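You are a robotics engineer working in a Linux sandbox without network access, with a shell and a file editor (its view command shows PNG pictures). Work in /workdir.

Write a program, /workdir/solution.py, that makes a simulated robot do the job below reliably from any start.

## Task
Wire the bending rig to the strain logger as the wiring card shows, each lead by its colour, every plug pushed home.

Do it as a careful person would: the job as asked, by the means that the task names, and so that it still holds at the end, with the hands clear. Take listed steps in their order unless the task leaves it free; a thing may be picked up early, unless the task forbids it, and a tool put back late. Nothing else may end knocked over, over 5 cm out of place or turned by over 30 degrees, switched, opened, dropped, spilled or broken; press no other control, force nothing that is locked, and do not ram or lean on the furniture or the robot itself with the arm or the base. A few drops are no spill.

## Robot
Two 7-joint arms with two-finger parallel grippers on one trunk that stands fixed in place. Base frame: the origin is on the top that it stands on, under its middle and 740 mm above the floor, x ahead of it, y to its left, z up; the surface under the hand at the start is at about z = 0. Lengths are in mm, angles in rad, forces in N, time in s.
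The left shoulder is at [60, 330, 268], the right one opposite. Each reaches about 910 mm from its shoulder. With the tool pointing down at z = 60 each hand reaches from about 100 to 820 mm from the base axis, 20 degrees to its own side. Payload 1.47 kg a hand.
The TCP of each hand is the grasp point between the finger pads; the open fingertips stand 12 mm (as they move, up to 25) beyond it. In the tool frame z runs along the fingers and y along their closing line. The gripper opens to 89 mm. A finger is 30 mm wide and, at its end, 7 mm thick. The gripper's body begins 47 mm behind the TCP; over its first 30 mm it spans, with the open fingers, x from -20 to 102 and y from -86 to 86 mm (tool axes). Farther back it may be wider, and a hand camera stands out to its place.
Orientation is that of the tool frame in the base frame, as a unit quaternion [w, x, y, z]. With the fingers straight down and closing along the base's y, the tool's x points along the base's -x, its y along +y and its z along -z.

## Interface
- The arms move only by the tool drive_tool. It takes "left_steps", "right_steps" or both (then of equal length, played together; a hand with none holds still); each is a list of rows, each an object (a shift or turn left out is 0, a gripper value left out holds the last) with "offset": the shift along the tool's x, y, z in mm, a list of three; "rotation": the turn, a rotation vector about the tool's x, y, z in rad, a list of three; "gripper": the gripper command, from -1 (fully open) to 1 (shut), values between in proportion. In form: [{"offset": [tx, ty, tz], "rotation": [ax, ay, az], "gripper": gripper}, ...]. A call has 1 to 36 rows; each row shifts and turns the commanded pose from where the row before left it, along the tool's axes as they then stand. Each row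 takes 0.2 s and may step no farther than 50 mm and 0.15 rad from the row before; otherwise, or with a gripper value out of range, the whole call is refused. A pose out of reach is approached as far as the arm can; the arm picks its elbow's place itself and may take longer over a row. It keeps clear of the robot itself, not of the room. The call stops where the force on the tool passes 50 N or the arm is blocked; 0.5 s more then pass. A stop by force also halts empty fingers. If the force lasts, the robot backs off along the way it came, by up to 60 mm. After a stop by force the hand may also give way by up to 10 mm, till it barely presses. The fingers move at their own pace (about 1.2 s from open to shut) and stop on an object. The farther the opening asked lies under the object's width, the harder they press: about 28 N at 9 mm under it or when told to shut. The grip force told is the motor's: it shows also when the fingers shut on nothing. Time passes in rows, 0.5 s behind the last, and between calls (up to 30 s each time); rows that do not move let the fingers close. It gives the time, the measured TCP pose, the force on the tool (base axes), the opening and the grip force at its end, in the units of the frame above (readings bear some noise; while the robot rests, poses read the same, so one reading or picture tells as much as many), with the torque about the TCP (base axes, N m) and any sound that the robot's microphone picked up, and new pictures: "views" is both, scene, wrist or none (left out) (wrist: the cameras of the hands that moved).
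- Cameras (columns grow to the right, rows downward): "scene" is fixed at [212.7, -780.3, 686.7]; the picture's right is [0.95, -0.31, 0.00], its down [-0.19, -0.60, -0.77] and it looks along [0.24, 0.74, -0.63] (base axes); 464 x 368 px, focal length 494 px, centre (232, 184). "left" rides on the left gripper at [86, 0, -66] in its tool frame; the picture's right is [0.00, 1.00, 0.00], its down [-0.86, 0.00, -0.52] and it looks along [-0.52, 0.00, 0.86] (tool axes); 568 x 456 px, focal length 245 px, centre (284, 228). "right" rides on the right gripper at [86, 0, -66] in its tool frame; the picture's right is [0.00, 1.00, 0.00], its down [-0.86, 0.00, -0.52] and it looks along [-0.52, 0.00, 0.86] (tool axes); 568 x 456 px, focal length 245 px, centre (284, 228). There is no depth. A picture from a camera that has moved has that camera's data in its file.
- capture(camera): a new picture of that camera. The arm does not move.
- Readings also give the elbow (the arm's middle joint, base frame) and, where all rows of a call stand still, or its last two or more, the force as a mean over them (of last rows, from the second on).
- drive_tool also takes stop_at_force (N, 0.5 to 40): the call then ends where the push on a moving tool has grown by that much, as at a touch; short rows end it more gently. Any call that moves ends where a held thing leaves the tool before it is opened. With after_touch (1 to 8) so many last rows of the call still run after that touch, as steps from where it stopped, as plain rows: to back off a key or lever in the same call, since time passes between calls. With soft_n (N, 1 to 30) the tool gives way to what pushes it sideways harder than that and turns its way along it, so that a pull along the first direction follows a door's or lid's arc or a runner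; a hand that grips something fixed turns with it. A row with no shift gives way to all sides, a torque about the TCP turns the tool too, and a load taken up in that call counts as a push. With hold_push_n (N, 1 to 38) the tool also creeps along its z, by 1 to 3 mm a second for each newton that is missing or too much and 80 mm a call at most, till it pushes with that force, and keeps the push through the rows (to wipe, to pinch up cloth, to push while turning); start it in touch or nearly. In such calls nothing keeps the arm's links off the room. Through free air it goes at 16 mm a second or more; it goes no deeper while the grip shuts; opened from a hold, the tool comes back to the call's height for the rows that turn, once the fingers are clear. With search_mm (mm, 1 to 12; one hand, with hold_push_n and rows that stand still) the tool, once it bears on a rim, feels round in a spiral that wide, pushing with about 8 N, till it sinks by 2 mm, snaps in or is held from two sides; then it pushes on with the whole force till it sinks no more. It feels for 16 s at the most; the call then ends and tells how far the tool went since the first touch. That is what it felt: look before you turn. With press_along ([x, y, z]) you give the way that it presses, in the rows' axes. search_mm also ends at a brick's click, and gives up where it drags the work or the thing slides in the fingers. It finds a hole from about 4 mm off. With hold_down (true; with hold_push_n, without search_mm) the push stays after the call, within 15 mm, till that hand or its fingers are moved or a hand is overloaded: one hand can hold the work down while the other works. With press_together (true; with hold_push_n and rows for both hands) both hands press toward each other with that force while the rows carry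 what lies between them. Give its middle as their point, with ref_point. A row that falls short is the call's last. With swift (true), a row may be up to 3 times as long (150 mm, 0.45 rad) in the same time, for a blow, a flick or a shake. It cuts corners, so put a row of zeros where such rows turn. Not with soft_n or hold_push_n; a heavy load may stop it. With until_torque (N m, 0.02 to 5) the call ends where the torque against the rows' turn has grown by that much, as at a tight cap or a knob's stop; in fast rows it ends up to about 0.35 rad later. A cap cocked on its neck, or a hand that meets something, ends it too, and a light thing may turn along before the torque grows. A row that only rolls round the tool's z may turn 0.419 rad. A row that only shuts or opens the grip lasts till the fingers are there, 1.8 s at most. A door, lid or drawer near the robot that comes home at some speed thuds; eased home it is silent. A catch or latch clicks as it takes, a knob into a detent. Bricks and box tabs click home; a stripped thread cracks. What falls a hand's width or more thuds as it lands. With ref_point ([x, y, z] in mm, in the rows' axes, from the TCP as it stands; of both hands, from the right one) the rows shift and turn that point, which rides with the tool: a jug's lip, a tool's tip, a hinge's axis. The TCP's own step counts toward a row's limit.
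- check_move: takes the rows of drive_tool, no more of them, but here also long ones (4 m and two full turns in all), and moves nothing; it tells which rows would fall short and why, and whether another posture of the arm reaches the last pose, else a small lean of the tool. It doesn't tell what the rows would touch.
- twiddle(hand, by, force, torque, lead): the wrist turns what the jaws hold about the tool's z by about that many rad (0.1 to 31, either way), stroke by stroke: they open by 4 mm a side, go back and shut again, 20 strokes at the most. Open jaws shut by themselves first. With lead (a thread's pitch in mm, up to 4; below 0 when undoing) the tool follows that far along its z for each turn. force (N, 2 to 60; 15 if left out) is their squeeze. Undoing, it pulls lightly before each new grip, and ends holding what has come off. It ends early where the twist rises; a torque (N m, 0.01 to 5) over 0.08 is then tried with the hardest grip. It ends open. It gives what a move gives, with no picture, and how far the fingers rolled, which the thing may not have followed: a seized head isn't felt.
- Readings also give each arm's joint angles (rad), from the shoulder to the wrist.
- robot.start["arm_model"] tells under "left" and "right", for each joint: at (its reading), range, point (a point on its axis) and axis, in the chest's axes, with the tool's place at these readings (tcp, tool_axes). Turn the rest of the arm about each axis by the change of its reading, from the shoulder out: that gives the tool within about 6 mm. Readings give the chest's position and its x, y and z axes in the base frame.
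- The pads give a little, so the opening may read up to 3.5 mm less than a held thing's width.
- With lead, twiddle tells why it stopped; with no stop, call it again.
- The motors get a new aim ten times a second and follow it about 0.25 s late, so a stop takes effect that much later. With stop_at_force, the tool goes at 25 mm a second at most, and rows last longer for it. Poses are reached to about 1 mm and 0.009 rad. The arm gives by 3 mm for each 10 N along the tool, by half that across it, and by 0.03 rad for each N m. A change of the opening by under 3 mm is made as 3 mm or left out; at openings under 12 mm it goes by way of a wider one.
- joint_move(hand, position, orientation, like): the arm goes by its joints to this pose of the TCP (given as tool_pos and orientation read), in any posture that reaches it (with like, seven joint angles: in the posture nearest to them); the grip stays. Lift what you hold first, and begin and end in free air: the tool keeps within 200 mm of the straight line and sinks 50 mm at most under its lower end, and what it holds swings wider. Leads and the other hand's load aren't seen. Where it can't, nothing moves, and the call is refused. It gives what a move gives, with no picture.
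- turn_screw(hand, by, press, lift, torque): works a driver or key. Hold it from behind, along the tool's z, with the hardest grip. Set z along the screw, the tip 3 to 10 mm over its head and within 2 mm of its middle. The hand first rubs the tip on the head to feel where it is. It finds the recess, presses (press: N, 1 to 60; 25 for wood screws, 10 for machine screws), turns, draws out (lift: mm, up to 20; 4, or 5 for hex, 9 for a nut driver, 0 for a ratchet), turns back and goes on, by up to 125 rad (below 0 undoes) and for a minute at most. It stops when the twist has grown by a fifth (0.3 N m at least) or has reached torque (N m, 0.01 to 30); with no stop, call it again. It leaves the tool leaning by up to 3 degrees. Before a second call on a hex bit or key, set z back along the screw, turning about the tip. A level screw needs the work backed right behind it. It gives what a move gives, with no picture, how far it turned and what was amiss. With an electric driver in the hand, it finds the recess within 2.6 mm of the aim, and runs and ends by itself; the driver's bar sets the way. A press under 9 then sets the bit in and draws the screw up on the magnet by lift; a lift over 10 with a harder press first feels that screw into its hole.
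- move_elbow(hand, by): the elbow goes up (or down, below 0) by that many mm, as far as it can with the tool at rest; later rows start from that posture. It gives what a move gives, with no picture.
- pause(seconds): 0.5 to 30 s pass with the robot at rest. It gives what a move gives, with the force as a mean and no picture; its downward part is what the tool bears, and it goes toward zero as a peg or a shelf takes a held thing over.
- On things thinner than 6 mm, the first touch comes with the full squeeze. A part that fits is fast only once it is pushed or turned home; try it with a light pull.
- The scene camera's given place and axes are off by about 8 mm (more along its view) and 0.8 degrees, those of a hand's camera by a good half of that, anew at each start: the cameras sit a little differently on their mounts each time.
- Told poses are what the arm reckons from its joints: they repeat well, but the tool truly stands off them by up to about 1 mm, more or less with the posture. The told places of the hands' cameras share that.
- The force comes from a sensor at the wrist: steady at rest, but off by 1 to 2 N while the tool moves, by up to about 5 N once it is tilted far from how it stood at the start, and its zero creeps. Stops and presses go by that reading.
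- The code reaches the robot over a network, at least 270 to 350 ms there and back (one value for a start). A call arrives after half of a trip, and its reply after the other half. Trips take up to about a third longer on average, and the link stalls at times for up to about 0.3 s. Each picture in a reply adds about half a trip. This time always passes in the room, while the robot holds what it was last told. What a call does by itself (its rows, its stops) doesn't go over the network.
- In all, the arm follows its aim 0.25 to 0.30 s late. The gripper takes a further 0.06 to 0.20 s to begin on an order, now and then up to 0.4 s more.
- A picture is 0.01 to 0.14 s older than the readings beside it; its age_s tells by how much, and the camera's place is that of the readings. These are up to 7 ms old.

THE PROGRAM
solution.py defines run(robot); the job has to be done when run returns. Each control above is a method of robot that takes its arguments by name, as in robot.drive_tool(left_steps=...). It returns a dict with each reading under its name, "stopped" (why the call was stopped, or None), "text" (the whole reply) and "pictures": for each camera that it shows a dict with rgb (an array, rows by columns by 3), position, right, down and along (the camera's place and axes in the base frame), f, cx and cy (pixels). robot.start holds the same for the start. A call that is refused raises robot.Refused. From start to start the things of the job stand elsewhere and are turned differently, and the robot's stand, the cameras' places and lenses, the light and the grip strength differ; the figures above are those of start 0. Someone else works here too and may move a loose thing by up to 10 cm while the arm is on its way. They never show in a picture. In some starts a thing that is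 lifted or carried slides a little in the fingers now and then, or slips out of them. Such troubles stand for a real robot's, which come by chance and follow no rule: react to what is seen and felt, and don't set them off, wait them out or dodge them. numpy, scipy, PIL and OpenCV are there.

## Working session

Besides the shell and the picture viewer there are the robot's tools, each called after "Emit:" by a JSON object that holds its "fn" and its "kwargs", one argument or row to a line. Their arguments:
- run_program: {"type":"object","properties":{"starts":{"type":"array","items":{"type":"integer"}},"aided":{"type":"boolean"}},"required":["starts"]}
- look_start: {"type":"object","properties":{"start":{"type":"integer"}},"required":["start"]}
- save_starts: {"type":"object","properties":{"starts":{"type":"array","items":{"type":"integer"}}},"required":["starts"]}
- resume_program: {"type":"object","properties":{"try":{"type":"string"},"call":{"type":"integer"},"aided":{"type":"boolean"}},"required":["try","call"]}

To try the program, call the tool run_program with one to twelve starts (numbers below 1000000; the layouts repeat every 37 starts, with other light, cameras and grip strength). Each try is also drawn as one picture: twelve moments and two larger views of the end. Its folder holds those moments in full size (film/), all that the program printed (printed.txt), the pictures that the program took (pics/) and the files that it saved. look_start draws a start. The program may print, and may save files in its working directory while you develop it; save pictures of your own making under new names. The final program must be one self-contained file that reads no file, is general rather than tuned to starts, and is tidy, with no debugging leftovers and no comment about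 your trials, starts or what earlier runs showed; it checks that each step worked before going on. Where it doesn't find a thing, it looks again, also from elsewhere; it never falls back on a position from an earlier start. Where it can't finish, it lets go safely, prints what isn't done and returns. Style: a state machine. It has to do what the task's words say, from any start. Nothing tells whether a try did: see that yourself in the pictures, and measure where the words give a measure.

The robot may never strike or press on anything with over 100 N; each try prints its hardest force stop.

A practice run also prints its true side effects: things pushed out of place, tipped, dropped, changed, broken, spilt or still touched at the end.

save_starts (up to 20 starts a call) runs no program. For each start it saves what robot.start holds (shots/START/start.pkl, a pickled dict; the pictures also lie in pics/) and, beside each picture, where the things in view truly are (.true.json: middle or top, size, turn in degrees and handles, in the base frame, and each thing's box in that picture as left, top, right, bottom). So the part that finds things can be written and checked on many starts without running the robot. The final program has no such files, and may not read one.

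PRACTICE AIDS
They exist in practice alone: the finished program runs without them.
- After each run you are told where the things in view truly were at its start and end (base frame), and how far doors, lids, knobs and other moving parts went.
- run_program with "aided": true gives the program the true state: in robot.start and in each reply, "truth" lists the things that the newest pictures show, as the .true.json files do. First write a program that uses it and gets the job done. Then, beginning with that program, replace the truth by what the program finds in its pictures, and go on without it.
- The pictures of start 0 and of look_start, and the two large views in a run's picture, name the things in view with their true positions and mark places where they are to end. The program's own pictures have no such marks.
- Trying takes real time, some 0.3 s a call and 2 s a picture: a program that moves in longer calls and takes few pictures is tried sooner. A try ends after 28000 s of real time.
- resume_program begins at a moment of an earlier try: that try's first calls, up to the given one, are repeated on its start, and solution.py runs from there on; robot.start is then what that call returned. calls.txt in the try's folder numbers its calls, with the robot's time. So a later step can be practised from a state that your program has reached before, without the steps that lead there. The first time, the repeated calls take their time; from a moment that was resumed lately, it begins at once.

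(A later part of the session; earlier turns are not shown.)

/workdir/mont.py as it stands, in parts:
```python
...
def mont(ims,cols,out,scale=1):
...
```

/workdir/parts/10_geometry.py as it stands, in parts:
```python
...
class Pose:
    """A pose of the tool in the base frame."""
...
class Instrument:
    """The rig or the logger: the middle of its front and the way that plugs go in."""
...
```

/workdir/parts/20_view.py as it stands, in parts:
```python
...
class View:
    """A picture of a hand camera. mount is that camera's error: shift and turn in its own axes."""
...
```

```bash
cd /workdir
for d in runs/010_*; do echo $d $(grep -E "row " $d/out.txt | cut -d' ' -f4- | sed 's/\.[0-9]*//g; s/  */ /g'); grep " cal [lr]" $d/out.txt | grep -v PIC | sed -n '5p;10p' | cut -d' ' -f4- | sed 's/  */ /g'; grep -E "STOP|REFUSED|CRASH|unwind" $d/out.txt | cut -c1-150; awk '{for(i=1;i<=NF;i++) if($i=="err" && $(i+1)>4) print}' $d/out.txt | cut -c1-110; done
```

```text
runs/010_start1 left rig [83 75 79 79 70 81] [471 200 -3] left logger [79 84 80 66 83 0 ] [ 464 -117 -2] right logger [81 83 83 81 81 84 ] [ 481 -118 -1] right rig [73 73 73 76 0 0 ] [474 109 -3]
left 3 [ 3.6 1. 8.6 -0.6 -0.2 -0.4] [480.3 202.8 -3.2] 0.09
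right 4 [ 3.1 -2.2 -3.4 0.2 -0.1 0.4] [ 476.5 -116.2 -2. ] 0.09
runs/010_start12 left rig [81 80 79 79 82 72] [481 109 4] right logger [83 82 85 81 83 83] [ 456 -205 -8] right rig [80 78 81 80 83 0 ] [489 70 4]
left 2 [ 2.7 1.3 4.5 -0.3 -0.2 0.2] [486.2 110.7 4.2] 0.08
right 2 [-4.5 1.5 -0.1 0.1 0.2 -0.1] [ 457.9 -209.8 -8.1] 0.07
runs/010_start13 left rig [84 84 80 84 83 54] [342 111 3 ] left logger [64 83 81 72 83 0 ] [344 68 2] right logger [82 81 81 83 81 83] [ 362 -203 -0]
left 2 [ 4.1 -0.2 -8.2 0.1 0.1 0. ] [338.1 114.2 2.7] 0.08
right 2 [-3.9 -0.2 8.4 0.9 0.2 0.3] [ 360.3 -205.4 -0.9] 0.17
[42 58] PIC cal right err 42.84 [1.644, -2.023, -0.901, 3.164, -1.375, 1.979, -1.733]
runs/010_start16 left rig [79 76 81 80 76 70] [441 162 -10] left logger [ 0 0 79 76 64 69] [446 -67 -6] right logger [66 86 85 86 83 87] [ 449 -157 -5] right rig [ 0 68 66 79 76 0 ] [445 114 -10]
left 3 [-0.4 5.9 4.3 -0.1 0.1 -0.1] [452.5 163. -10.3] 0.1
right 2 [-2.7 -1.4 -4.5 -0.2 0.6 0. ] [ 448.9 -156.5 -5.6] 0.11
runs/010_start19 left rig [67 77 76 73 75 79] [474 196 2] left logger [ 0 0 79 58 73 75] [457 -35 -4] right logger [84 85 84 84 82 87] [ 440 -118 -5] right rig [51 76 66 0 40 18] [470 61 0 ]
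left 4 [ 0.4 0.3 4.7 -0. 0.1 -0.1] [475.5 198. 2.5] 0.24
right 3 [-2. 6.7 1.9 0.1 0.1 -0.2] [ 449.9 -118.8 -4.8] 0.07
runs/010_start2 left rig [75 76 68 73 74 75] [473 152 14] left logger [78 61 62 72 0 0 ] [ 464 -171 6] right logger [77 77 78 79 77 81] [ 454 -162 6] right rig [ 0 56 59 60 67 0 ] [473 121 13]
left 2 [ 3.5 -3.6 -1.5 -0.1 -0. 0.1] [468.8 155.7 14.3] 0.11
right 3 [-2.7 0.5 10.8 -0.3 0. 0.2] [ 458.8 -165.5 6.6] 0.1
runs/010_start24 left rig [82 72 74 79 78 80] [474 146 3] left logger [ 0 0 85 79 84 77] [471 -77 0] right logger [90 89 85 87 76 61 ] [ 478 -164 0 ] right rig [83 77 81 79 0 0 ] [489 64 2]
left 4 [-0.8 3.7 -1.2 0.3 0.3 0.2] [478.5 147.4 2.7] 0.11
right 4 [-2.4 -0.9 3.5 0.2 0.3 -0.4] [ 474.6 -166.1 0.5] 0.13
runs/010_start26 left rig [68 79 78 70 77 82] [446 148 -1] left logger [ 1 0 74 81 74 78 ] [461 -75 -0] right logger [78 83 83 80 80 85] [ 463 -162 -0] right rig [75 69 78 80 0 0 ] [446 70 -1]
left 2 [ 8.1 2.9 -1.1 -0. -0.2 -0.2] [450.9 154.2 -1. ] 0.1
right 3 [-1.4 1.9 12.2 -0. 0.3 -0. ] [ 467.8 -162.7 -0.1] 0.13
runs/010_start3 left rig [74 73 76 86 75 74] [449 264 1] left logger [79 82 73 70 71 0 ] [420 -53 -12] right logger [78 75 80 80 83 77] [400 -54 -11]
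left 3 [ 3.5 -6.6 -14.5 0.4 -0.1 -0.2] [432.4 267.7 1.9] 0.06
right 4 [-1. 2.3 0.4 -0.1 0. 0.2] [404.8 -53.1 -11.8] 0.08
[1 7] unwind True
runs/010_start5 left rig [80 74 66 79 74 81] [439 152 0] left logger [ 0 80 75 62 76 81] [438 195 0] right logger [82 79 84 79 77 79 ] [ 436 -152 -1 ] right rig [58 77 69 0 58 79] [434 13 1]
left 3 [-1. 6.3 -7.7 0. -0. -0.1] [448.3 150.4 0.4] 0.09
right 2 [-3.7 10.5 -5.9 0.1 -0.3 0. ] [ 451.6 -156.5 -1.1] 0.05
runs/010_start6 left rig [69 74 74 75 75 74] [435 63 10] right logger [84 80 80 84 85 82] [ 393 -245 -4] right rig [65 71 73 74 80 0 ] [430 21 9]
left 4 [-1.9 -3.7 -0.2 -0.1 0. 0.4] [429.7 64.2 9.6] 0.09
right 3 [-2. 5.4 6. 0.3 -0.1 0.1] [ 401.3 -247.9 -4.2] 0.12
[2 8] unwind True
[50 71] PIC cal right err 38.57 [1.285, -2.023, -1.066, 3.163, -1.501, 1.845, -2.002]
runs/010_start7 left rig [64 73 79 77 66 71] [501 212 2] left logger [73 77 68 63 74 0 ] [ 441 -102 -5] right logger [68 76 75 73 68 86] [439 -87 -4]
left 3 [ 1.4 -1.1 3.3 0.1 0.2 -0.1] [496.2 213.7 2.6] 0.12
right 3 [-2.7 0. 0.6 0. -0.4 0.1] [440.4 -92.4 -4.8] 0.17
```

```bash
cd /workdir && ls && ls parts runs && cat parts/10_geometry.py
```

```text
ana.py
ba1.py
exlib.py
mont.py
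parts
pics
runs
shots
solution.py
start0
tmp
parts:
10_geometry.py
20_view.py
50_arms.py
dev_collect.py
dev_rec.py

runs:
003_start6
004_start0
005_start0
005_start37
006_start0
007_start0
008_start0
008_start111
008_start37
008_start74
009_start0
009_start111
009_start37
009_start74
010_start1
010_start12
010_start13
010_start16
010_start19
010_start2
010_start24
010_start26
010_start3
010_start5
010_start6
010_start7
import itertools
from dataclasses import dataclass, field

import cv2
import numpy as np
from scipy.optimize import least_squares, linear_sum_assignment
from scipy.spatial.transform import Rotation

# Lengths are in mm, forces in N and angles in rad; deg() marks the exceptions.
deg = np.radians
UP = np.array([0.0, 0.0, 1.0])
HANDS = ("left", "right")
SIDE = {"left": 1.0, "right": -1.0}
OTHER = {"left": "right", "right": "left"}

FINGERTIP = 25.2        # from the TCP to the tips of the nearly shut fingers
FULL_OPENING = 89.0

SOCKETS = 6             # in one level row on the front of each instrument
SOCKET_PITCH = 44.0
SOCKET_HEIGHT = 40.0
RING_RADIUS = 7.0
HOLE_RADIUS = 2.5

PLUG_RADIUS = 7.0       # a plug, measured from the middle of its barrel
BARREL_END = 15.2
PIN_TIP = 28.3
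BOOT_END = 25.5
CORD_RADIUS = 2.0

# Solid blocks of the instruments: (depth from, depth to, half width, height).
BLOCKS = {
    "rig": ((0, 115, 146, 69), (30, 90, 140, 118), (29, 115, 18, 183)),
    "logger": ((0, 122, 151, 111),),
}


# ---------------------------------------------------------------- geometry

def heading(yaw):
    return np.array([np.cos(yaw), np.sin(yaw), 0.0])


def leftward(yaw):
    return np.array([-np.sin(yaw), np.cos(yaw), 0.0])


def wrap(angle):
    return (angle + np.pi) % (2 * np.pi) - np.pi


def turn(vector):
    return Rotation.from_rotvec(vector).as_matrix()


def tool_axes(yaw, lean=0.0):
    """Fingers down, hand camera looking toward yaw, fingertips swung that way by lean."""
    z = np.sin(lean) * heading(yaw) - np.cos(lean) * UP
    y = leftward(yaw)
    return np.column_stack([np.cross(y, z), y, z])


@dataclass
class Pose:
    """A pose of the tool in the base frame."""
    pos: np.ndarray
    axes: np.ndarray

    @staticmethod
    def placing(tool_point, target, axes):
        return Pose(np.asarray(target, float) - axes @ tool_point, axes)

    def to_base(self, points):
        return np.asarray(points) @ self.axes.T + self.pos

    def to_tool(self, points):
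        return (np.asarray(points) - self.pos) @ self.axes

    def shifted(self, by):
        return Pose(self.pos + by, self.axes)

    def at_height(self, z):
        return Pose(np.array([self.pos[0], self.pos[1], z]), self.axes)

    @property
    def yaw(self):
        return np.arctan2(-self.axes[0, 1], self.axes[1, 1])

    def steps_to(self, goal, stride, swing=0.14):
        """Evenly spaced poses on the straight way to goal, which is the last of them."""
        rotation = Rotation.from_matrix(self.axes.T @ goal.axes).as_rotvec()
        shift = goal.pos - self.pos
        count = int(np.ceil(max(np.linalg.norm(shift) / stride, np.linalg.norm(rotation) / swing, 1)))
        return [Pose(self.pos + shift * k / count, self.axes @ turn(rotation * k / count))
                for k in range(1, count + 1)]


@dataclass
class Instrument:
    """The rig or the logger: the middle of its front and the way that plugs go in."""
    kind: str
    place: np.ndarray   # x, y, yaw

    @property
    def yaw(self):
        return self.place[2]

    @property
    def inward(self):
        return heading(self.yaw)

    def point(self, depth, left, height):
        depth, left, height = (np.asarray(v, float)[..., None] for v in (depth, left, height))
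        return np.r_[self.place[:2], 0] + depth * self.inward + left * leftward(self.yaw) + height * UP

    @staticmethod
    def socket_offset(index):
        return ((SOCKETS - 1) / 2 - np.asarray(index)) * SOCKET_PITCH

    def socket(self, index):
        """Sockets count from the left, as one faces the front."""
        return self.point(0, self.socket_offset(index), SOCKET_HEIGHT)

    def local(self, points):
        return (points - np.r_[self.place[:2], 0]) @ np.column_stack([self.inward, leftward(self.yaw), UP])

    def corners(self):
        return [np.array([self.point(*c) for c in itertools.product((near, far), (-half, half), (0, top))])
                for near, far, half, top in BLOCKS[self.kind]]

    def distance(self, points):
        q = self.local(points)
        return np.min([block_distance(q, (near, -half, -50), (far, half, top))
                       for near, far, half, top in BLOCKS[self.kind]], axis=0)


def block_distance(points, low, high):
    """Signed distance from an axis-aligned block."""
    beyond = np.maximum(np.asarray(low) - points, points - np.asarray(high))
    return np.linalg.norm(np.maximum(beyond, 0), axis=-1) + np.minimum(beyond.max(axis=-1), 0)


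def gripper_blocks(opening):
    """The hand as (low, high) blocks in the tool frame: fingers, linkage, body, camera."""
    half = opening / 2
    drawn_back = 13.0 * (max(opening - 25, 0) / (FULL_OPENING - 25)) ** 2
    width = 55 + 0.35 * opening
    blocks = []
    for reach, thickness, start, end in ((15.2, 7, 17, FINGERTIP), (16, 14.3, -15, 17),
                                         (16, 20, -23, -15), (16, 29, -36, -23)):
        for inner in (half, -half - thickness):
            blocks.append(((-reach, inner, start - drawn_back), (reach, inner + thickness, end - drawn_back)))
    return blocks + [((-17, -width, -47), (17, width, -35)), ((-25, -width, -77), (25, width, -47)),
                     ((-42, -width, -260), (42, width, -77)), ((42, -22, -115), (104, 22, -50))]
```

```bash
cd /workdir && cat parts/20_view.py parts/50_arms.py
```

```text
# ---------------------------------------------------------------- pictures

class View:
    """A picture of a hand camera. mount is that camera's error: shift and turn in its own axes."""

    def __init__(self, picture, tool, opening, mount):
        self.rgb = np.asarray(picture["rgb"], np.float32)
        self.told_pos = np.asarray(picture["position"], float)
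        self.told_axes = np.column_stack([picture[k] for k in ("right", "down", "along")])
        self.focal = picture["f"]
        self.centre = np.array([picture["cx"], picture["cy"]]) - 0.5
        self.tool, self.opening = tool, opening
        self.set_mount(mount)

    def set_mount(self, mount):
        self.pos = self.told_pos + self.told_axes @ mount[:3]
        self.axes = self.told_axes @ turn(mount[3:])

    def project(self, points):
        q = (points - self.pos) @ self.axes
        return q[..., :2] / np.maximum(q[..., 2:], 1.0) * self.focal + self.centre

    def ray(self, pixels):
        flat = (np.asarray(pixels, float) - self.centre) / self.focal
        return np.concatenate([flat, np.ones_like(flat[..., :1])], axis=-1) @ self.axes.T

    def on_level(self, pixels, height):
        ray = self.ray(pixels)
        return self.pos + ray * (height - self.pos[2]) / np.minimum(ray[..., 2:], -1e-3)

    def sample(self, image, points):
        return read_pixels(image, self.project(points))

    def cover(self, solids, margin):
        """Mask of the pixels that convex solids, given by their corners, take up."""
        mask = np.zeros(self.rgb.shape[:2], np.uint8)
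        for corners in solids:
            depth = (corners - self.pos) @ self.axes[:, 2] - 8.0
            ahead, behind = np.flatnonzero(depth > 0), np.flatnonzero(depth <= 0)
            if len(ahead):
                cuts = [corners[i] + (corners[j] - corners[i]) * depth[i] / (depth[i] - depth[j])
                        for i in ahead for j in behind]
                outline = self.project(np.array([*corners[ahead], *cuts]))
                cv2.fillConvexPoly(mask, cv2.convexHull(np.round(outline).astype(np.int32)), 1)
        return cv2.dilate(mask, disc(margin)) > 0

    def unhidden(self, margin=2):
        """1 where the hand itself does not fill the picture."""
        solids = [self.tool.to_base(list(itertools.product(*zip(low, high))))
                  for low, high in gripper_blocks(self.opening)[:-2]]
        return (~self.cover(solids, margin)).astype(np.float32)


def disc(radius):
    return cv2.getStructuringElement(cv2.MORPH_ELLIPSE, (2 * radius + 1, 2 * radius + 1))


def blur(image, sigma):
    return cv2.GaussianBlur(image, (0, 0), sigma)


def read_pixels(image, pixels):
    """Bilinear samples, 0 outside the picture."""
    shape = pixels.shape[:-1]
    grid = np.clip(pixels, -9, 9999).astype(np.float32).reshape(-1, shape[-1] if shape else 1, 2)
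    return cv2.remap(image, grid, None, cv2.INTER_LINEAR).reshape(shape + image.shape[2:])


def peaks(score, radius, floor, most):
    """Rows and columns of the highest local maxima, the best first."""
    rows, cols = np.nonzero((score >= cv2.dilate(score, disc(radius))) & (score > floor))
    order = np.argsort(-score[rows, cols])[:most]
    return rows[order], cols[order]


def summit(before, top, after):
    """Offset of a parabola's top from the middle one of three samples."""
    return 0.5 * (before - after) / min(before - 2 * top + after, -1e-9)


# ---------------------------------------------------------------- sockets

def ring_candidates(view):
    """Places at socket height that look like a bright ring on a dark upright front."""
    x, y = np.meshgrid(np.arange(280.0, 720.0), view.pos[1] + np.arange(-420.0, 420.0), indexing="ij")
    grid = np.dstack([x, y, np.full_like(x, SOCKET_HEIGHT)])
    shade = np.sqrt(view.rgb.mean(axis=2) + 4)

    def circle(radius):
        return np.array([view.sample(shade, grid + radius * np.array([0, np.cos(a), np.sin(a)]))
                         for a in np.arange(10) * np.pi / 5])

    ring, around, hole = circle(4.6), circle(9.6), view.sample(shade, grid)
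    rise = ring.mean(axis=0) - around.mean(axis=0)
    score = rise / (np.abs(rise) + ring.std(axis=0) + around.std(axis=0) + 0.6)
    score *= np.clip(0.75 + (ring.mean(axis=0) - hole) / (np.abs(rise) + 0.3), 0.3, 1)
    score *= (view.sample(view.unhidden(), grid) > 0.99) & (around.min(axis=0) > 1.9)
    rows, cols = peaks(score.astype(np.float32), 5, 0.25, 70)
    return grid[rows, cols, :2], score[rows, cols]


def socket_rows(view):
    """Rows of evenly pitched rings, as (score of each ring, place), the best first."""
    spots, scores = ring_candidates(view)
    found = []
    for a, b in itertools.permutations(range(len(spots)), 2):
        span = spots[b] - spots[a]
        count = round(np.hypot(*span) / SOCKET_PITCH)
        if not 0 < count < SOCKETS or -span[1] < 1.2 * abs(span[0]):
            continue
        step = span / count
        if abs(np.hypot(*step) / SOCKET_PITCH - 1) > 0.07:
            continue
        for first in range(SOCKETS - count):
            row = spots[a] + np.outer(np.arange(SOCKETS) - first, step)
            miss = np.linalg.norm(row[:, None] - spots, axis=2)
            found.append(((scores * np.exp(-(miss / 4) ** 2)).max(axis=1),
                          np.r_[row.mean(axis=0), np.arctan2(step[0], -step[1])]))
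    return sorted(found, key=lambda row: -row[0].sum())


def kind_of(view, place):
    """The rig's front is green, the logger's black."""
    front = Instrument("", place).point(0, *np.meshgrid(np.arange(-125, 126, 5), np.arange(8, 30, 4)))
    seen = view.sample(view.unhidden(), front) > 0.99
    if not seen.any():
        return None
    red, green, blue = np.median(view.sample(view.rgb, front)[seen], axis=0) + 2
    return "rig" if green > 1.14 * (0.65 * red + 0.35 * blue) else "logger"


def locate_ring(view, instrument, index, reach, unhidden):
    """The pixel of a socket's centre, sought within reach of where it should be; None if unseen."""
    grain, half = 0.25, 9.5
    ticks = np.arange(-half - reach, half + reach + grain / 2, grain)
    left, up = np.meshgrid(ticks, ticks)
    offset = instrument.socket_offset(index)
    patch = view.sample(np.sqrt(view.rgb.mean(axis=2) + 4), instrument.point(0, offset + left, SOCKET_HEIGHT + up))
    small = np.arange(-half, half + grain / 2, grain)
    radius = np.hypot(*np.meshgrid(small, small))
    pixel_size = np.linalg.norm(instrument.socket(index) - view.pos) / view.focal
    model = blur(((radius > HOLE_RADIUS) & (radius < RING_RADIUS)).astype(np.float32), 0.7 * pixel_size / grain)
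    match = cv2.matchTemplate(patch, model, cv2.TM_CCOEFF_NORMED)
    row, col = np.unravel_index(match.argmax(), match.shape)
    if match.max() < 0.75 or not (0 < row < len(match) - 1 and 0 < col < len(match) - 1):
        return None
    left = offset + (col + summit(*match[row, col - 1:col + 2])) * grain - reach
    height = SOCKET_HEIGHT + (row + summit(*match[row - 1:row + 2, col])) * grain - reach
    rim = instrument.point(0, left + np.array([-7, 7, 0, 0]), height + np.array([0, 0, -7, 7]))
    if view.sample(unhidden, rim).min() < 0.99:
        return None
    return view.project(instrument.point(0, left, height))


def ring_sightings(view, instrument, indices, reach):
    unhidden = view.unhidden(0)
    seen = [(k, locate_ring(view, instrument, k, reach, unhidden)) for k in indices]
    return [(view, k, pixel) for k, pixel in seen if pixel is not None]


def calibrate(sightings, instrument, mount):
    """Camera mount and instrument place that explain all sightings, and the typical miss in pixels."""
    spread = np.r_[[5.0] * 3, [deg(0.5)] * 3]
    views = {view for view, _, _ in sightings}

    def misses(v):
        trial = Instrument(instrument.kind, v[6:])
        for view in views:
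            view.set_mount(v[:6] * spread)
        return np.concatenate([view.project(trial.socket(k)) - pixel for view, k, pixel in sightings])

    fit = least_squares(lambda v: np.r_[misses(v) / 0.5, v[:6]], np.r_[mount / spread, instrument.place],
                        loss="soft_l1", x_scale=np.r_[np.ones(8), 0.01])
    return fit.x[:6] * spread, fit.x[6:], np.abs(misses(fit.x)).mean()


# ---------------------------------------------------------------- the arms

class Arms:
    """The robot's controls in terms of poses, with its latest readings."""

    MOST_ROWS = 36

    def __init__(self, robot):
        self.robot = robot
        self.readings = dict(robot.start)
        self.mounts = {hand: np.zeros(6) for hand in HANDS}
        self.sounds = []

    def call(self, control, **arguments):
        reply = getattr(self.robot, control)(**arguments)
        self.readings.update(reply)
        if reply.get("heard"):
            self.sounds.append(str(reply["heard"]))
        return reply

    def pose(self, hand):
        w, x, y, z = self.readings[hand + "_orientation"]
        return Pose(np.array(self.readings[hand + "_tool_pos"], float), Rotation.from_quat([x, y, z, w]).as_matrix())

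    def force(self, hand):
        return np.array(self.readings[hand + "_ft_force"], float)

    def opening(self, hand):
        return self.readings[hand + "_finger_gap"]

    def rows(self, hand, way, stride, swing=0.14):
        rows, last = [], self.pose(hand)
        for goal in way:
            for pose in last.steps_to(goal, stride, swing):
                rows.append({"offset": last.to_tool(pose.pos).tolist(),
                             "rotation": Rotation.from_matrix(last.axes.T @ pose.axes).as_rotvec().tolist()})
                last = pose
        return rows

    def drive(self, hand, rows, **options):
        """Plays the rows; returns why they were stopped, or None."""
        for first in range(0, len(rows), self.MOST_ROWS):
            reply = self.call("drive_tool", **{hand + "_steps": rows[first:first + self.MOST_ROWS]}, **options)
            if reply["stopped"]:
                return reply["stopped"]
        return None

    def move(self, hand, way, stride=35.0, opening=None, **options):
        rows = self.rows(hand, way, stride)
        if opening is not None:
            rows[0]["gripper"] = grip_command(opening)
        return self.drive(hand, rows, **options)

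    def grip(self, hand, opening):
        return self.drive(hand, [{"gripper": grip_command(opening)}])

    def look(self, hand):
        picture = self.call("capture", camera=hand)["pictures"][hand]
        return View(picture, self.pose(hand), self.opening(hand), self.mounts[hand])

    def unwind(self, hand, goal):
        """Goes to goal in the posture that leaves the wrist room to turn outward."""
        x, y, z, w = Rotation.from_matrix(goal.axes).as_quat().tolist()
        try:
            self.call("joint_move", hand=hand, position=goal.pos.tolist(), orientation=[w, x, y, z],
                      like=[0.9, -0.6, -0.3, 2.4, -0.2, 1.2, -2.2])
        except self.robot.Refused:
            return False
        return True


def grip_command(opening):
    return float(np.clip(1 - 2 * opening / FULL_OPENING, -1, 1))
```

```bash
cd /workdir && cat parts/dev_collect.py parts/dev_rec.py mont.py; ls runs/010_start1 runs/010_start1/pics | head -80; cat runs/010_start1/out.txt
```

```text
def run(robot):
    arms=Arms(robot); inst={}
    def P(x,y,z,yaw,lean): return Pose(np.array([x,y,z],float),tool_axes(deg(yaw),deg(lean)))
    def say(tag,h,goal):
        trace(tag,h,'err',np.linalg.norm(arms.pose(h).pos-goal.pos),arms.readings[h+'_joint angles'])
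    for h in HANDS:
        g=P(330,SIDE[h]*220,320,0,0)
        if arms.readings[h+'_joint angles'][6]>0: trace('unwind',arms.unwind(h,g))
        else: arms.move(h,[g])
        say('home',h,g)
    for h in HANDS:
        g=P(300,SIDE[h]*180,220,0,25); arms.move(h,[g]); v=arms.look(h); say('PIC far',h,g)
        rows=socket_rows(v); seen=set()
        for sc,pl in rows[:60]:
            k=kind_of(v,pl)
            if k not in seen:
                seen.add(k); trace('row',h,k,sc*100,pl*[1,1,57.3])
                if k==('rig' if h=='left' else 'logger') and sc.min()>0.15: inst[h]=Instrument(k,pl)
    if len(inst)<2: return
    def park(h): arms.move(h,[P(300,SIDE[h]*400,280,SIDE[h]*45,0)],opening=22)
    park('right')
    for h in HANDS:
        s=SIDE[h]; I=inst[h]; S=[]
        for D,lat,z,yaw,lean in ((110,0,170,0,20),(75,55,110,-8,30),(80,-55,110,0,30),(110,-10,125,60,15),(90,0,100,30,3)):
            g=Pose(I.point(-D,s*lat,z),tool_axes(I.yaw+s*deg(yaw),deg(lean)))
            arms.move(h,[g],opening=22); v=arms.look(h); say('PIC cal',h,g)
            new=ring_sightings(v,I,range(6),12); S+=new
            arms.mounts[h],I.place,e=calibrate(S,I,arms.mounts[h])
            trace('cal',h,len(new),arms.mounts[h]*[1,1,1,57,57,57],I.place*[1,1,57.3],e)
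        arms.move(h,[arms.pose(h).shifted([-40,0,100])])
        for x,y,z,yaw,lean in ((360,200,250,0,-15),(320,380,250,90,-10),(320,230,250,90,-10)):
            g=P(x,s*y,z,s*yaw,lean); arms.move(h,[g]); arms.look(h); say('PIC survey',h,g)
        T=[t for t in robot.truth if 'plug' in t['name']]
        for c in ('yellow','white','green','blue','red'):
            t=max([t for t in T if t['name'].startswith(c)],key=lambda t:s*t['centre'][1],default=None)
            if t is None or np.hypot(t['centre'][0]-60,t['centre'][1]-s*330)<200: continue
            yaw=s*90+(t['yaw']+90)%180-90
            for z,back in ((150,30),(85,0)):
                g=P(*t['centre'][:2],z,yaw,0).shifted(heading(deg(yaw))*back)
                pts=lambda g:g.to_base(np.concatenate([list(itertools.product(*[np.linspace(a,b,5) for a,b in zip(lo,hi)])) for lo,hi in gripper_blocks(22)]))
                while min(i.distance(pts(g)).min() for i in inst.values())<15: g=g.shifted(UP*5)
                arms.move(h,[arms.pose(h).at_height(175),g.at_height(175),g] if back else [g]); arms.look(h); say('PIC plug '+c,h,g)
        arms.move(h,[arms.pose(h).at_height(240)]); park(h)
    h='right'; y=inst[h].place[1]
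    for x in (360,450):
        g=P(x,y,330,0,45); arms.move(h,[g],opening=89); arms.look(h); say('PIC card',h,g)
    _pickle.dump((arms.mounts,{h:i.place for h,i in inst.items()}),open('cal.pkl','wb'))


import pickle as _pickle, sys as _sys, time as _time, traceback as _tb
class _Rec:
    def __init__(s, robot):
        s.r=robot; s.Refused=robot.Refused; s.n={}; s.f=open('log.pkl','wb'); s.k=0
        s.start=robot.start; s.dump('start',{},robot.start); s.truth=robot.start.get('truth')
    def dump(s,name,kw,r):
        r=dict(r); pics={}
        for c,p in (r.get('pictures') or {}).items():
            pics[c]={k:v for k,v in p.items() if k!='rgb'}; pics[c]['idx']=s.n.get(c,0); s.n[c]=s.n.get(c,0)+1
        r['pictures']=pics; _pickle.dump((name,kw,r),s.f); s.f.flush()
    def __getattr__(s,name):
        def f(**kw):
            s.k+=1
            try: r=getattr(s.r,name)(**kw)
            except s.Refused as e:
                s.dump(name,kw,{'refused':str(e)}); trace('REFUSED',name,str(e)[:200]); raise
            s.dump(name,kw,r); s.truth=r.get('truth',s.truth); s.t=r.get('time',s.__dict__.get('t',0))
            if r.get('heard'): trace('heard',r['heard'])
            st=r.get('stopped')
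            if st and 'as much as was asked' not in st and 'sank and bears' not in st: trace('STOP',st[:130])
            return r
        return f
_REC=[None]; _OUT=[None]
def trace(*a):
    np.set_printoptions(precision=1,suppress=True,linewidth=200)
    r=_REC[0]
    print('[%d %.0f]'%(r.k,r.__dict__.get('t',0)),*[round(float(v),2) if isinstance(v,(float,np.floating)) else v for v in a],file=_OUT[0],flush=True)
_run=run
def run(robot):
    _OUT[0]=open('out.txt','w'); _REC[0]=_Rec(robot); t=_time.time()
    try: _run(_REC[0])
    except Exception: trace('CRASH',_tb.format_exc()); print('CRASH',_tb.format_exc()[-300:])
    trace('END real %.0f cpu %.0f'%(_time.time()-t,_time.process_time()))
import sys,cv2,numpy as np
def mont(ims,cols,out,scale=1):
    ims=[cv2.imread(i) if isinstance(i,str) else i for i in ims]
    h=max(i.shape[0] for i in ims); w=max(i.shape[1] for i in ims)
    rows=(len(ims)+cols-1)//cols
    M=np.zeros((rows*h,cols*w,3),np.uint8)
    for k,i in enumerate(ims):
        if i.ndim==2: i=cv2.cvtColor(i,cv2.COLOR_GRAY2BGR)
        M[k//cols*h:k//cols*h+i.shape[0],k%cols*w:k%cols*w+i.shape[1]]=i
    if scale!=1: M=cv2.resize(M,None,fx=scale,fy=scale,interpolation=cv2.INTER_CUBIC if scale>1 else cv2.INTER_AREA)
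    cv2.imwrite(out,M)
if __name__=='__main__':
    mont(sys.argv[4:],int(sys.argv[2]),sys.argv[1],float(sys.argv[3]))
runs/010_start1:
cal.pkl
calls.txt
film
film.png
log.pkl
out.txt
pics
printed.txt
solution.py

runs/010_start1/pics:
000_left.json
000_left.png
000_right.json
000_right.png
000_scene.json
000_scene.png
004_left.json
004_left.png
007_right.json
007_right.png
011_left.json
011_left.png
013_left.json
013_left.png
016_left.json
016_left.png
018_left.json
018_left.png
021_left.json
021_left.png
024_left.json
024_left.png
027_left.json
027_left.png
029_left.json
029_left.png
032_left.json
032_left.png
034_left.json
034_left.png
036_left.json
036_left.png
039_left.json
039_left.png
042_left.json
042_left.png
044_left.json
044_left.png
046_left.json
046_left.png
049_left.json
049_left.png
054_right.json
054_right.png
056_right.json
056_right.png
059_right.json
059_right.png
061_right.json
061_right.png
064_right.json
064_right.png
067_right.json
067_right.png
070_right.json
070_right.png
072_right.json
072_right.png
075_right.json
075_right.png
077_right.json
077_right.png
079_right.json
079_right.png
082_right.json
082_right.png
084_right.json
084_right.png
[1 1] home left err 1.05 [1.398, -0.897, -0.635, 2.314, -0.487, 1.611, -2.196]
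[2 3] home right err 0.51 [0.74, -0.672, -0.251, 2.342, -0.155, 1.456, -2.58]
[4 5] PIC far left err 0.41 [1.269, -1.087, -0.421, 2.878, -0.815, 1.178, -1.843]
[4 5] row left rig [83.4 75.8 79.5 79.8 70.7 81.5] [471.5 200.5  -3.9]
[4 5] row left logger [79.8 84.5 80.9 66.4 83.9  0. ] [ 464.  -117.    -2.6]
[6 8] PIC far right err 0.85 [0.714, -1.004, 0.04, 2.927, -0.33, 0.916, -2.239]
[6 8] row right logger [81.4 83.6 83.2 81.5 81.6 84. ] [ 481.5 -118.8   -1.3]
[6 8] row right rig [73.5 73.6 73.4 76.9  0.   0. ] [474.8 109.4  -3.2]
[9 12] PIC cal left err 1.18 [1.241, -0.918, -0.801, 2.833, -1.011, 0.963, -2.044]
[9 12] cal left 6 [-0.  -1.5  1.2  0.1 -0.2 -0.2] [470.9 199.9  -3.5] 0.05
[11 14] PIC cal left err 1.21 [1.114, -0.829, -1.206, 2.913, -1.616, 0.576, -2.058]
[11 14] cal left 6 [-1.2  1.2  6.7 -0.3  0.1 -0.5] [478.  199.5  -2.9] 0.06
[13 17] PIC cal left err 1.56 [1.59, -0.531, -1.107, 2.766, -1.513, 0.653, -1.466]
[13 17] cal left 5 [ 0.7  1.3  8.7 -0.6 -0.1 -0.4] [480.2 200.2  -3.1] 0.06
[15 21] PIC cal left err 1.41 [1.574, -0.515, -1.004, 2.62, -0.841, 1.026, -0.984]
[15 21] cal left 3 [ 3.6  0.9  8.6 -0.7 -0.2 -0.4] [480.3 202.9  -3.2] 0.08
[17 23] PIC cal left err 0.9 [1.658, -0.672, -1.307, 2.608, -0.904, 0.929, -1.635]
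[17 23] cal left 3 [ 3.6  1.   8.6 -0.6 -0.2 -0.4] [480.3 202.8  -3.2] 0.09
[20 27] PIC survey left err 0.54 [1.782, -0.867, -1.089, 2.206, -0.52, 1.618, -2.168]
[22 31] PIC survey left err 0.86 [0.784, -1.122, -0.778, 2.546, -0.529, 1.499, -1.197]
[24 33] PIC survey left err 0.94 [1.011, -0.925, -0.592, 2.608, -0.337, 1.281, -0.888]
[26 36] PIC plug yellow left err 0.91 [1.199, -0.56, -0.981, 2.574, -0.553, 0.983, -1.323]
[28 38] PIC plug yellow left err 0.32 [1.337, -0.356, -1.114, 2.672, -0.503, 0.698, -1.302]
[30 41] PIC plug white left err 0.79 [1.133, -0.44, -0.941, 2.536, -0.443, 0.927, -0.93]
[32 43] PIC plug white left err 0.99 [1.356, -0.175, -1.129, 2.585, -0.271, 0.649, -0.997]
[34 46] PIC plug green left err 1.38 [0.73, -0.888, -0.972, 2.702, -0.763, 1.175, -1.134]
[36 48] PIC plug green left err 0.32 [0.852, -0.716, -1.143, 2.796, -0.864, 0.904, -1.021]
[38 51] PIC plug blue left err 1.16 [0.962, -0.867, -0.681, 2.834, -0.565, 1.122, -0.888]
[40 53] PIC plug blue left err 0.9 [1.056, -0.625, -0.801, 2.923, -0.634, 0.782, -0.803]
[44 60] PIC cal right err 1.61 [0.709, -0.398, -0.023, 2.693, -0.414, 0.616, -2.119]
[44 60] cal right 6 [-0.  -0.3  0.2  0.   0.1  0.1] [ 481.  -118.5   -1.5] 0.04
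[46 62] PIC cal right err 0.59 [0.182, -0.251, 0.133, 2.841, -1.107, 0.079, -1.841]
[46 62] cal right 6 [-0.2 -1.7 -1.1 -0.   0.2  0.3] [ 479.1 -118.4   -1.7] 0.04
[48 65] PIC cal right err 0.88 [0.328, -0.061, 0.394, 2.59, -1.012, 0.387, -1.48]
[48 65] cal right 6 [ 1.3 -1.8 -2.1  0.1  0.   0.4] [ 477.9 -117.5   -1.9] 0.07
[50 69] PIC cal right err 0.7 [0.361, -0.093, 0.387, 2.461, -0.286, 0.852, -1.119]
[50 69] cal right 4 [ 2.9 -2.  -3.4  0.2 -0.   0.4] [ 476.5 -116.2   -2. ] 0.08
[52 71] PIC cal right err 1.12 [0.347, -0.059, 0.257, 2.522, -0.054, 0.653, -1.937]
[52 71] cal right 4 [ 3.1 -2.2 -3.4  0.2 -0.1  0.4] [ 476.5 -116.2   -2. ] 0.09
[55 75] PIC survey right err 0.83 [0.408, -0.293, -0.058, 2.248, 0.073, 1.431, -2.803]
[57 79] PIC survey right err 0.9 [-0.126, -0.717, -0.162, 2.58, 0.065, 1.314, -1.836]
[59 81] PIC survey right err 0.83 [0.042, -0.745, 0.152, 2.606, 0.29, 1.269, -1.504]
[61 84] PIC plug yellow right err 1.69 [-0.096, -0.201, 0.161, 2.491, 0.04, 0.846, -1.644]
[63 86] PIC plug yellow right err 1.49 [-0.061, -0.183, 0.208, 2.512, 0.049, 0.81, -1.56]
[65 88] PIC plug white right err 0.79 [-0.089, -0.346, 0.141, 2.62, 0.061, 0.867, -1.59]
[67 90] PIC plug white right err 1.04 [-0.052, -0.173, 0.204, 2.693, 0.061, 0.618, -1.489]
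[69 93] PIC plug green right err 0.62 [-0.016, -0.065, 0.456, 2.344, 0.042, 0.855, -0.883]
[71 95] PIC plug green right err 1.02 [0.012, 0.01, 0.485, 2.267, -0.012, 0.866, -0.785]
[73 99] PIC plug blue right err 0.6 [-0.045, -0.965, 0.065, 2.991, 0.059, 1.114, -1.536]
[75 101] PIC plug blue right err 0.67 [0.054, -0.757, 0.145, 3.103, 0.14, 0.796, -1.44]
[79 110] PIC card right err 2.26 [0.415, -0.867, 0.375, 2.688, -0.347, 0.714, -2.189]
[81 112] PIC card right err 1.08 [0.25, -0.576, 0.342, 2.541, -0.478, 0.529, -2.196]
[81 112] END real 96 cpu 3
```

```bash
cd /workdir && cat > dset.py <<'E'
import pickle,glob,re,sys,cv2,numpy as np,json
import glob as _g
def load_parts(names=None):
    G={'__name__':'sol'}
    import types
    m=types.ModuleType('sol'); sys.modules['sol']=m
    src=''.join(open(f).read() for f in sorted(_g.glob('/workdir/parts/[0-9]*.py')))
    m.__dict__['trace']=lambda *a:None
    open('/workdir/tmp/_all.py','w').write(src)
    exec(compile(src,'/workdir/tmp/_all.py','exec'),m.__dict__); return m
S=load_parts()
from scipy.spatial.transform import Rotation
def log(run):
    L=[];f=open(run+'/log.pkl','rb')
    while True:
        try: L.append(pickle.load(f))
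        except EOFError: break
    return L
def pose(r,h):
    w,x,y,z=r[h+'_orientation']; return S.Pose(np.array(r[h+'_tool_pos'],float),Rotation.from_quat([x,y,z,w]).as_matrix())
def views(run,mounts=None):
    "list of dict(k,hand,view,truth,tag)"
    L=log(run); tags={}
    for l in open(run+'/out.txt'):
        m=re.match(r'\[(\d+) \d+\] PIC (.*?)( left| right|$)',l)
        if m: tags[int(m[1])]=m[2]
    if mounts is None:
        try: mounts=pickle.load(open(run+'/cal.pkl','rb'))[0]
        except Exception: mounts={h:np.zeros(6) for h in S.HANDS}
    out=[];rd={}
    for k,(n,kw,r) in enumerate(L):
        rd.update(r)
        for c,p in (r.get('pictures') or {}).items():
            if c=='scene': continue
            f=sorted(glob.glob(run+'/pics/*_%s.png'%c),key=lambda s:int(s.split('/')[-1].split('_')[0]))[p['idx']]
            p=dict(p,rgb=cv2.imread(f)[...,::-1])
            out.append(dict(k=k,hand=c,view=S.View(p,pose(rd,c),rd[c+'_finger_gap'],mounts[c]),truth=r.get('truth'),tag=tags.get(k,''),file=f))
    return out
def insts(run):
    pl=pickle.load(open(run+'/cal.pkl','rb'))[1]
    return [S.Instrument('rig',pl['left']),S.Instrument('logger',pl['right'])]
RUNS=['/workdir/runs/010_start%d'%i for i in (1,2,3,5,6,7,12,13,16,19,24,26)]
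np.set_printoptions(precision=1,suppress=True,linewidth=200)
E
python3 - <<'E'
from dset import *
from mont import mont
V=views(RUNS[3])
print([(v['k'],v['hand'],v['tag']) for v in V])
print([t for t in V[9]['truth']][:4])
mont([v['file'] for v in V if v['tag']=='survey'],3,'tmp/m.png')
E
```

```text
[(0, 'right', ''), (0, 'left', ''), (4, 'left', 'far'), (6, 'right', 'far'), (9, 'left', 'cal'), (11, 'left', 'cal'), (13, 'left', 'cal'), (15, 'left', 'cal'), (17, 'left', 'cal'), (20, 'left', 'survey'), (22, 'left', 'survey'), (24, 'left', 'survey'), (26, 'left', 'plug yellow'), (28, 'left', 'plug yellow'), (30, 'left', 'plug white'), (32, 'left', 'plug white'), (34, 'left', 'plug green'), (36, 'left', 'plug green'), (38, 'left', 'plug blue'), (40, 'left', 'plug blue'), (44, 'right', 'cal'), (46, 'right', 'cal'), (48, 'right', 'cal'), (50, 'right', 'cal'), (52, 'right', 'cal'), (55, 'right', 'survey'), (57, 'right', 'survey'), (59, 'right', 'survey'), (61, 'right', 'plug yellow'), (63, 'right', 'plug yellow'), (65, 'right', 'plug white'), (67, 'right', 'plug white'), (69, 'right', 'plug green'), (71, 'right', 'plug green'), (73, 'right', 'plug blue'), (75, 'right', 'plug blue'), (79, 'right', 'card'), (81, 'right', 'card')]
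[{'name': 'green lead', 'centre': [334.0, -13.0, 4.0], 'corners': [[332.0, -253.0, 7.0], [339.0, 227.0, 7.0], [339.0, 227.0, 7.0], [332.0, -253.0, 7.0]], 'top_z': 9.0}, {'name': 'green plug', 'centre': [336.0, 252.0, 7.0], 'size': [14.0, 14.0, 54.0], 'yaw': -170.0, 'tilt': 89, 'foot_top_z': [-2.0, 16.0]}, {'name': 'green plug', 'centre': [333.0, -278.0, 7.0], 'size': [14.0, 14.0, 54.0], 'yaw': 2.0, 'tilt': 90, 'foot_top_z': [-2.0, 15.0]}, {'name': 'red lead', 'centre': [200.0, -48.0, 3.0], 'corners': [[184.0, -287.0, 7.0], [217.0, 192.0, 7.0], [217.0, 192.0, 7.0], [184.0, -287.0, 7.0]], 'top_z': 8.0}]
```

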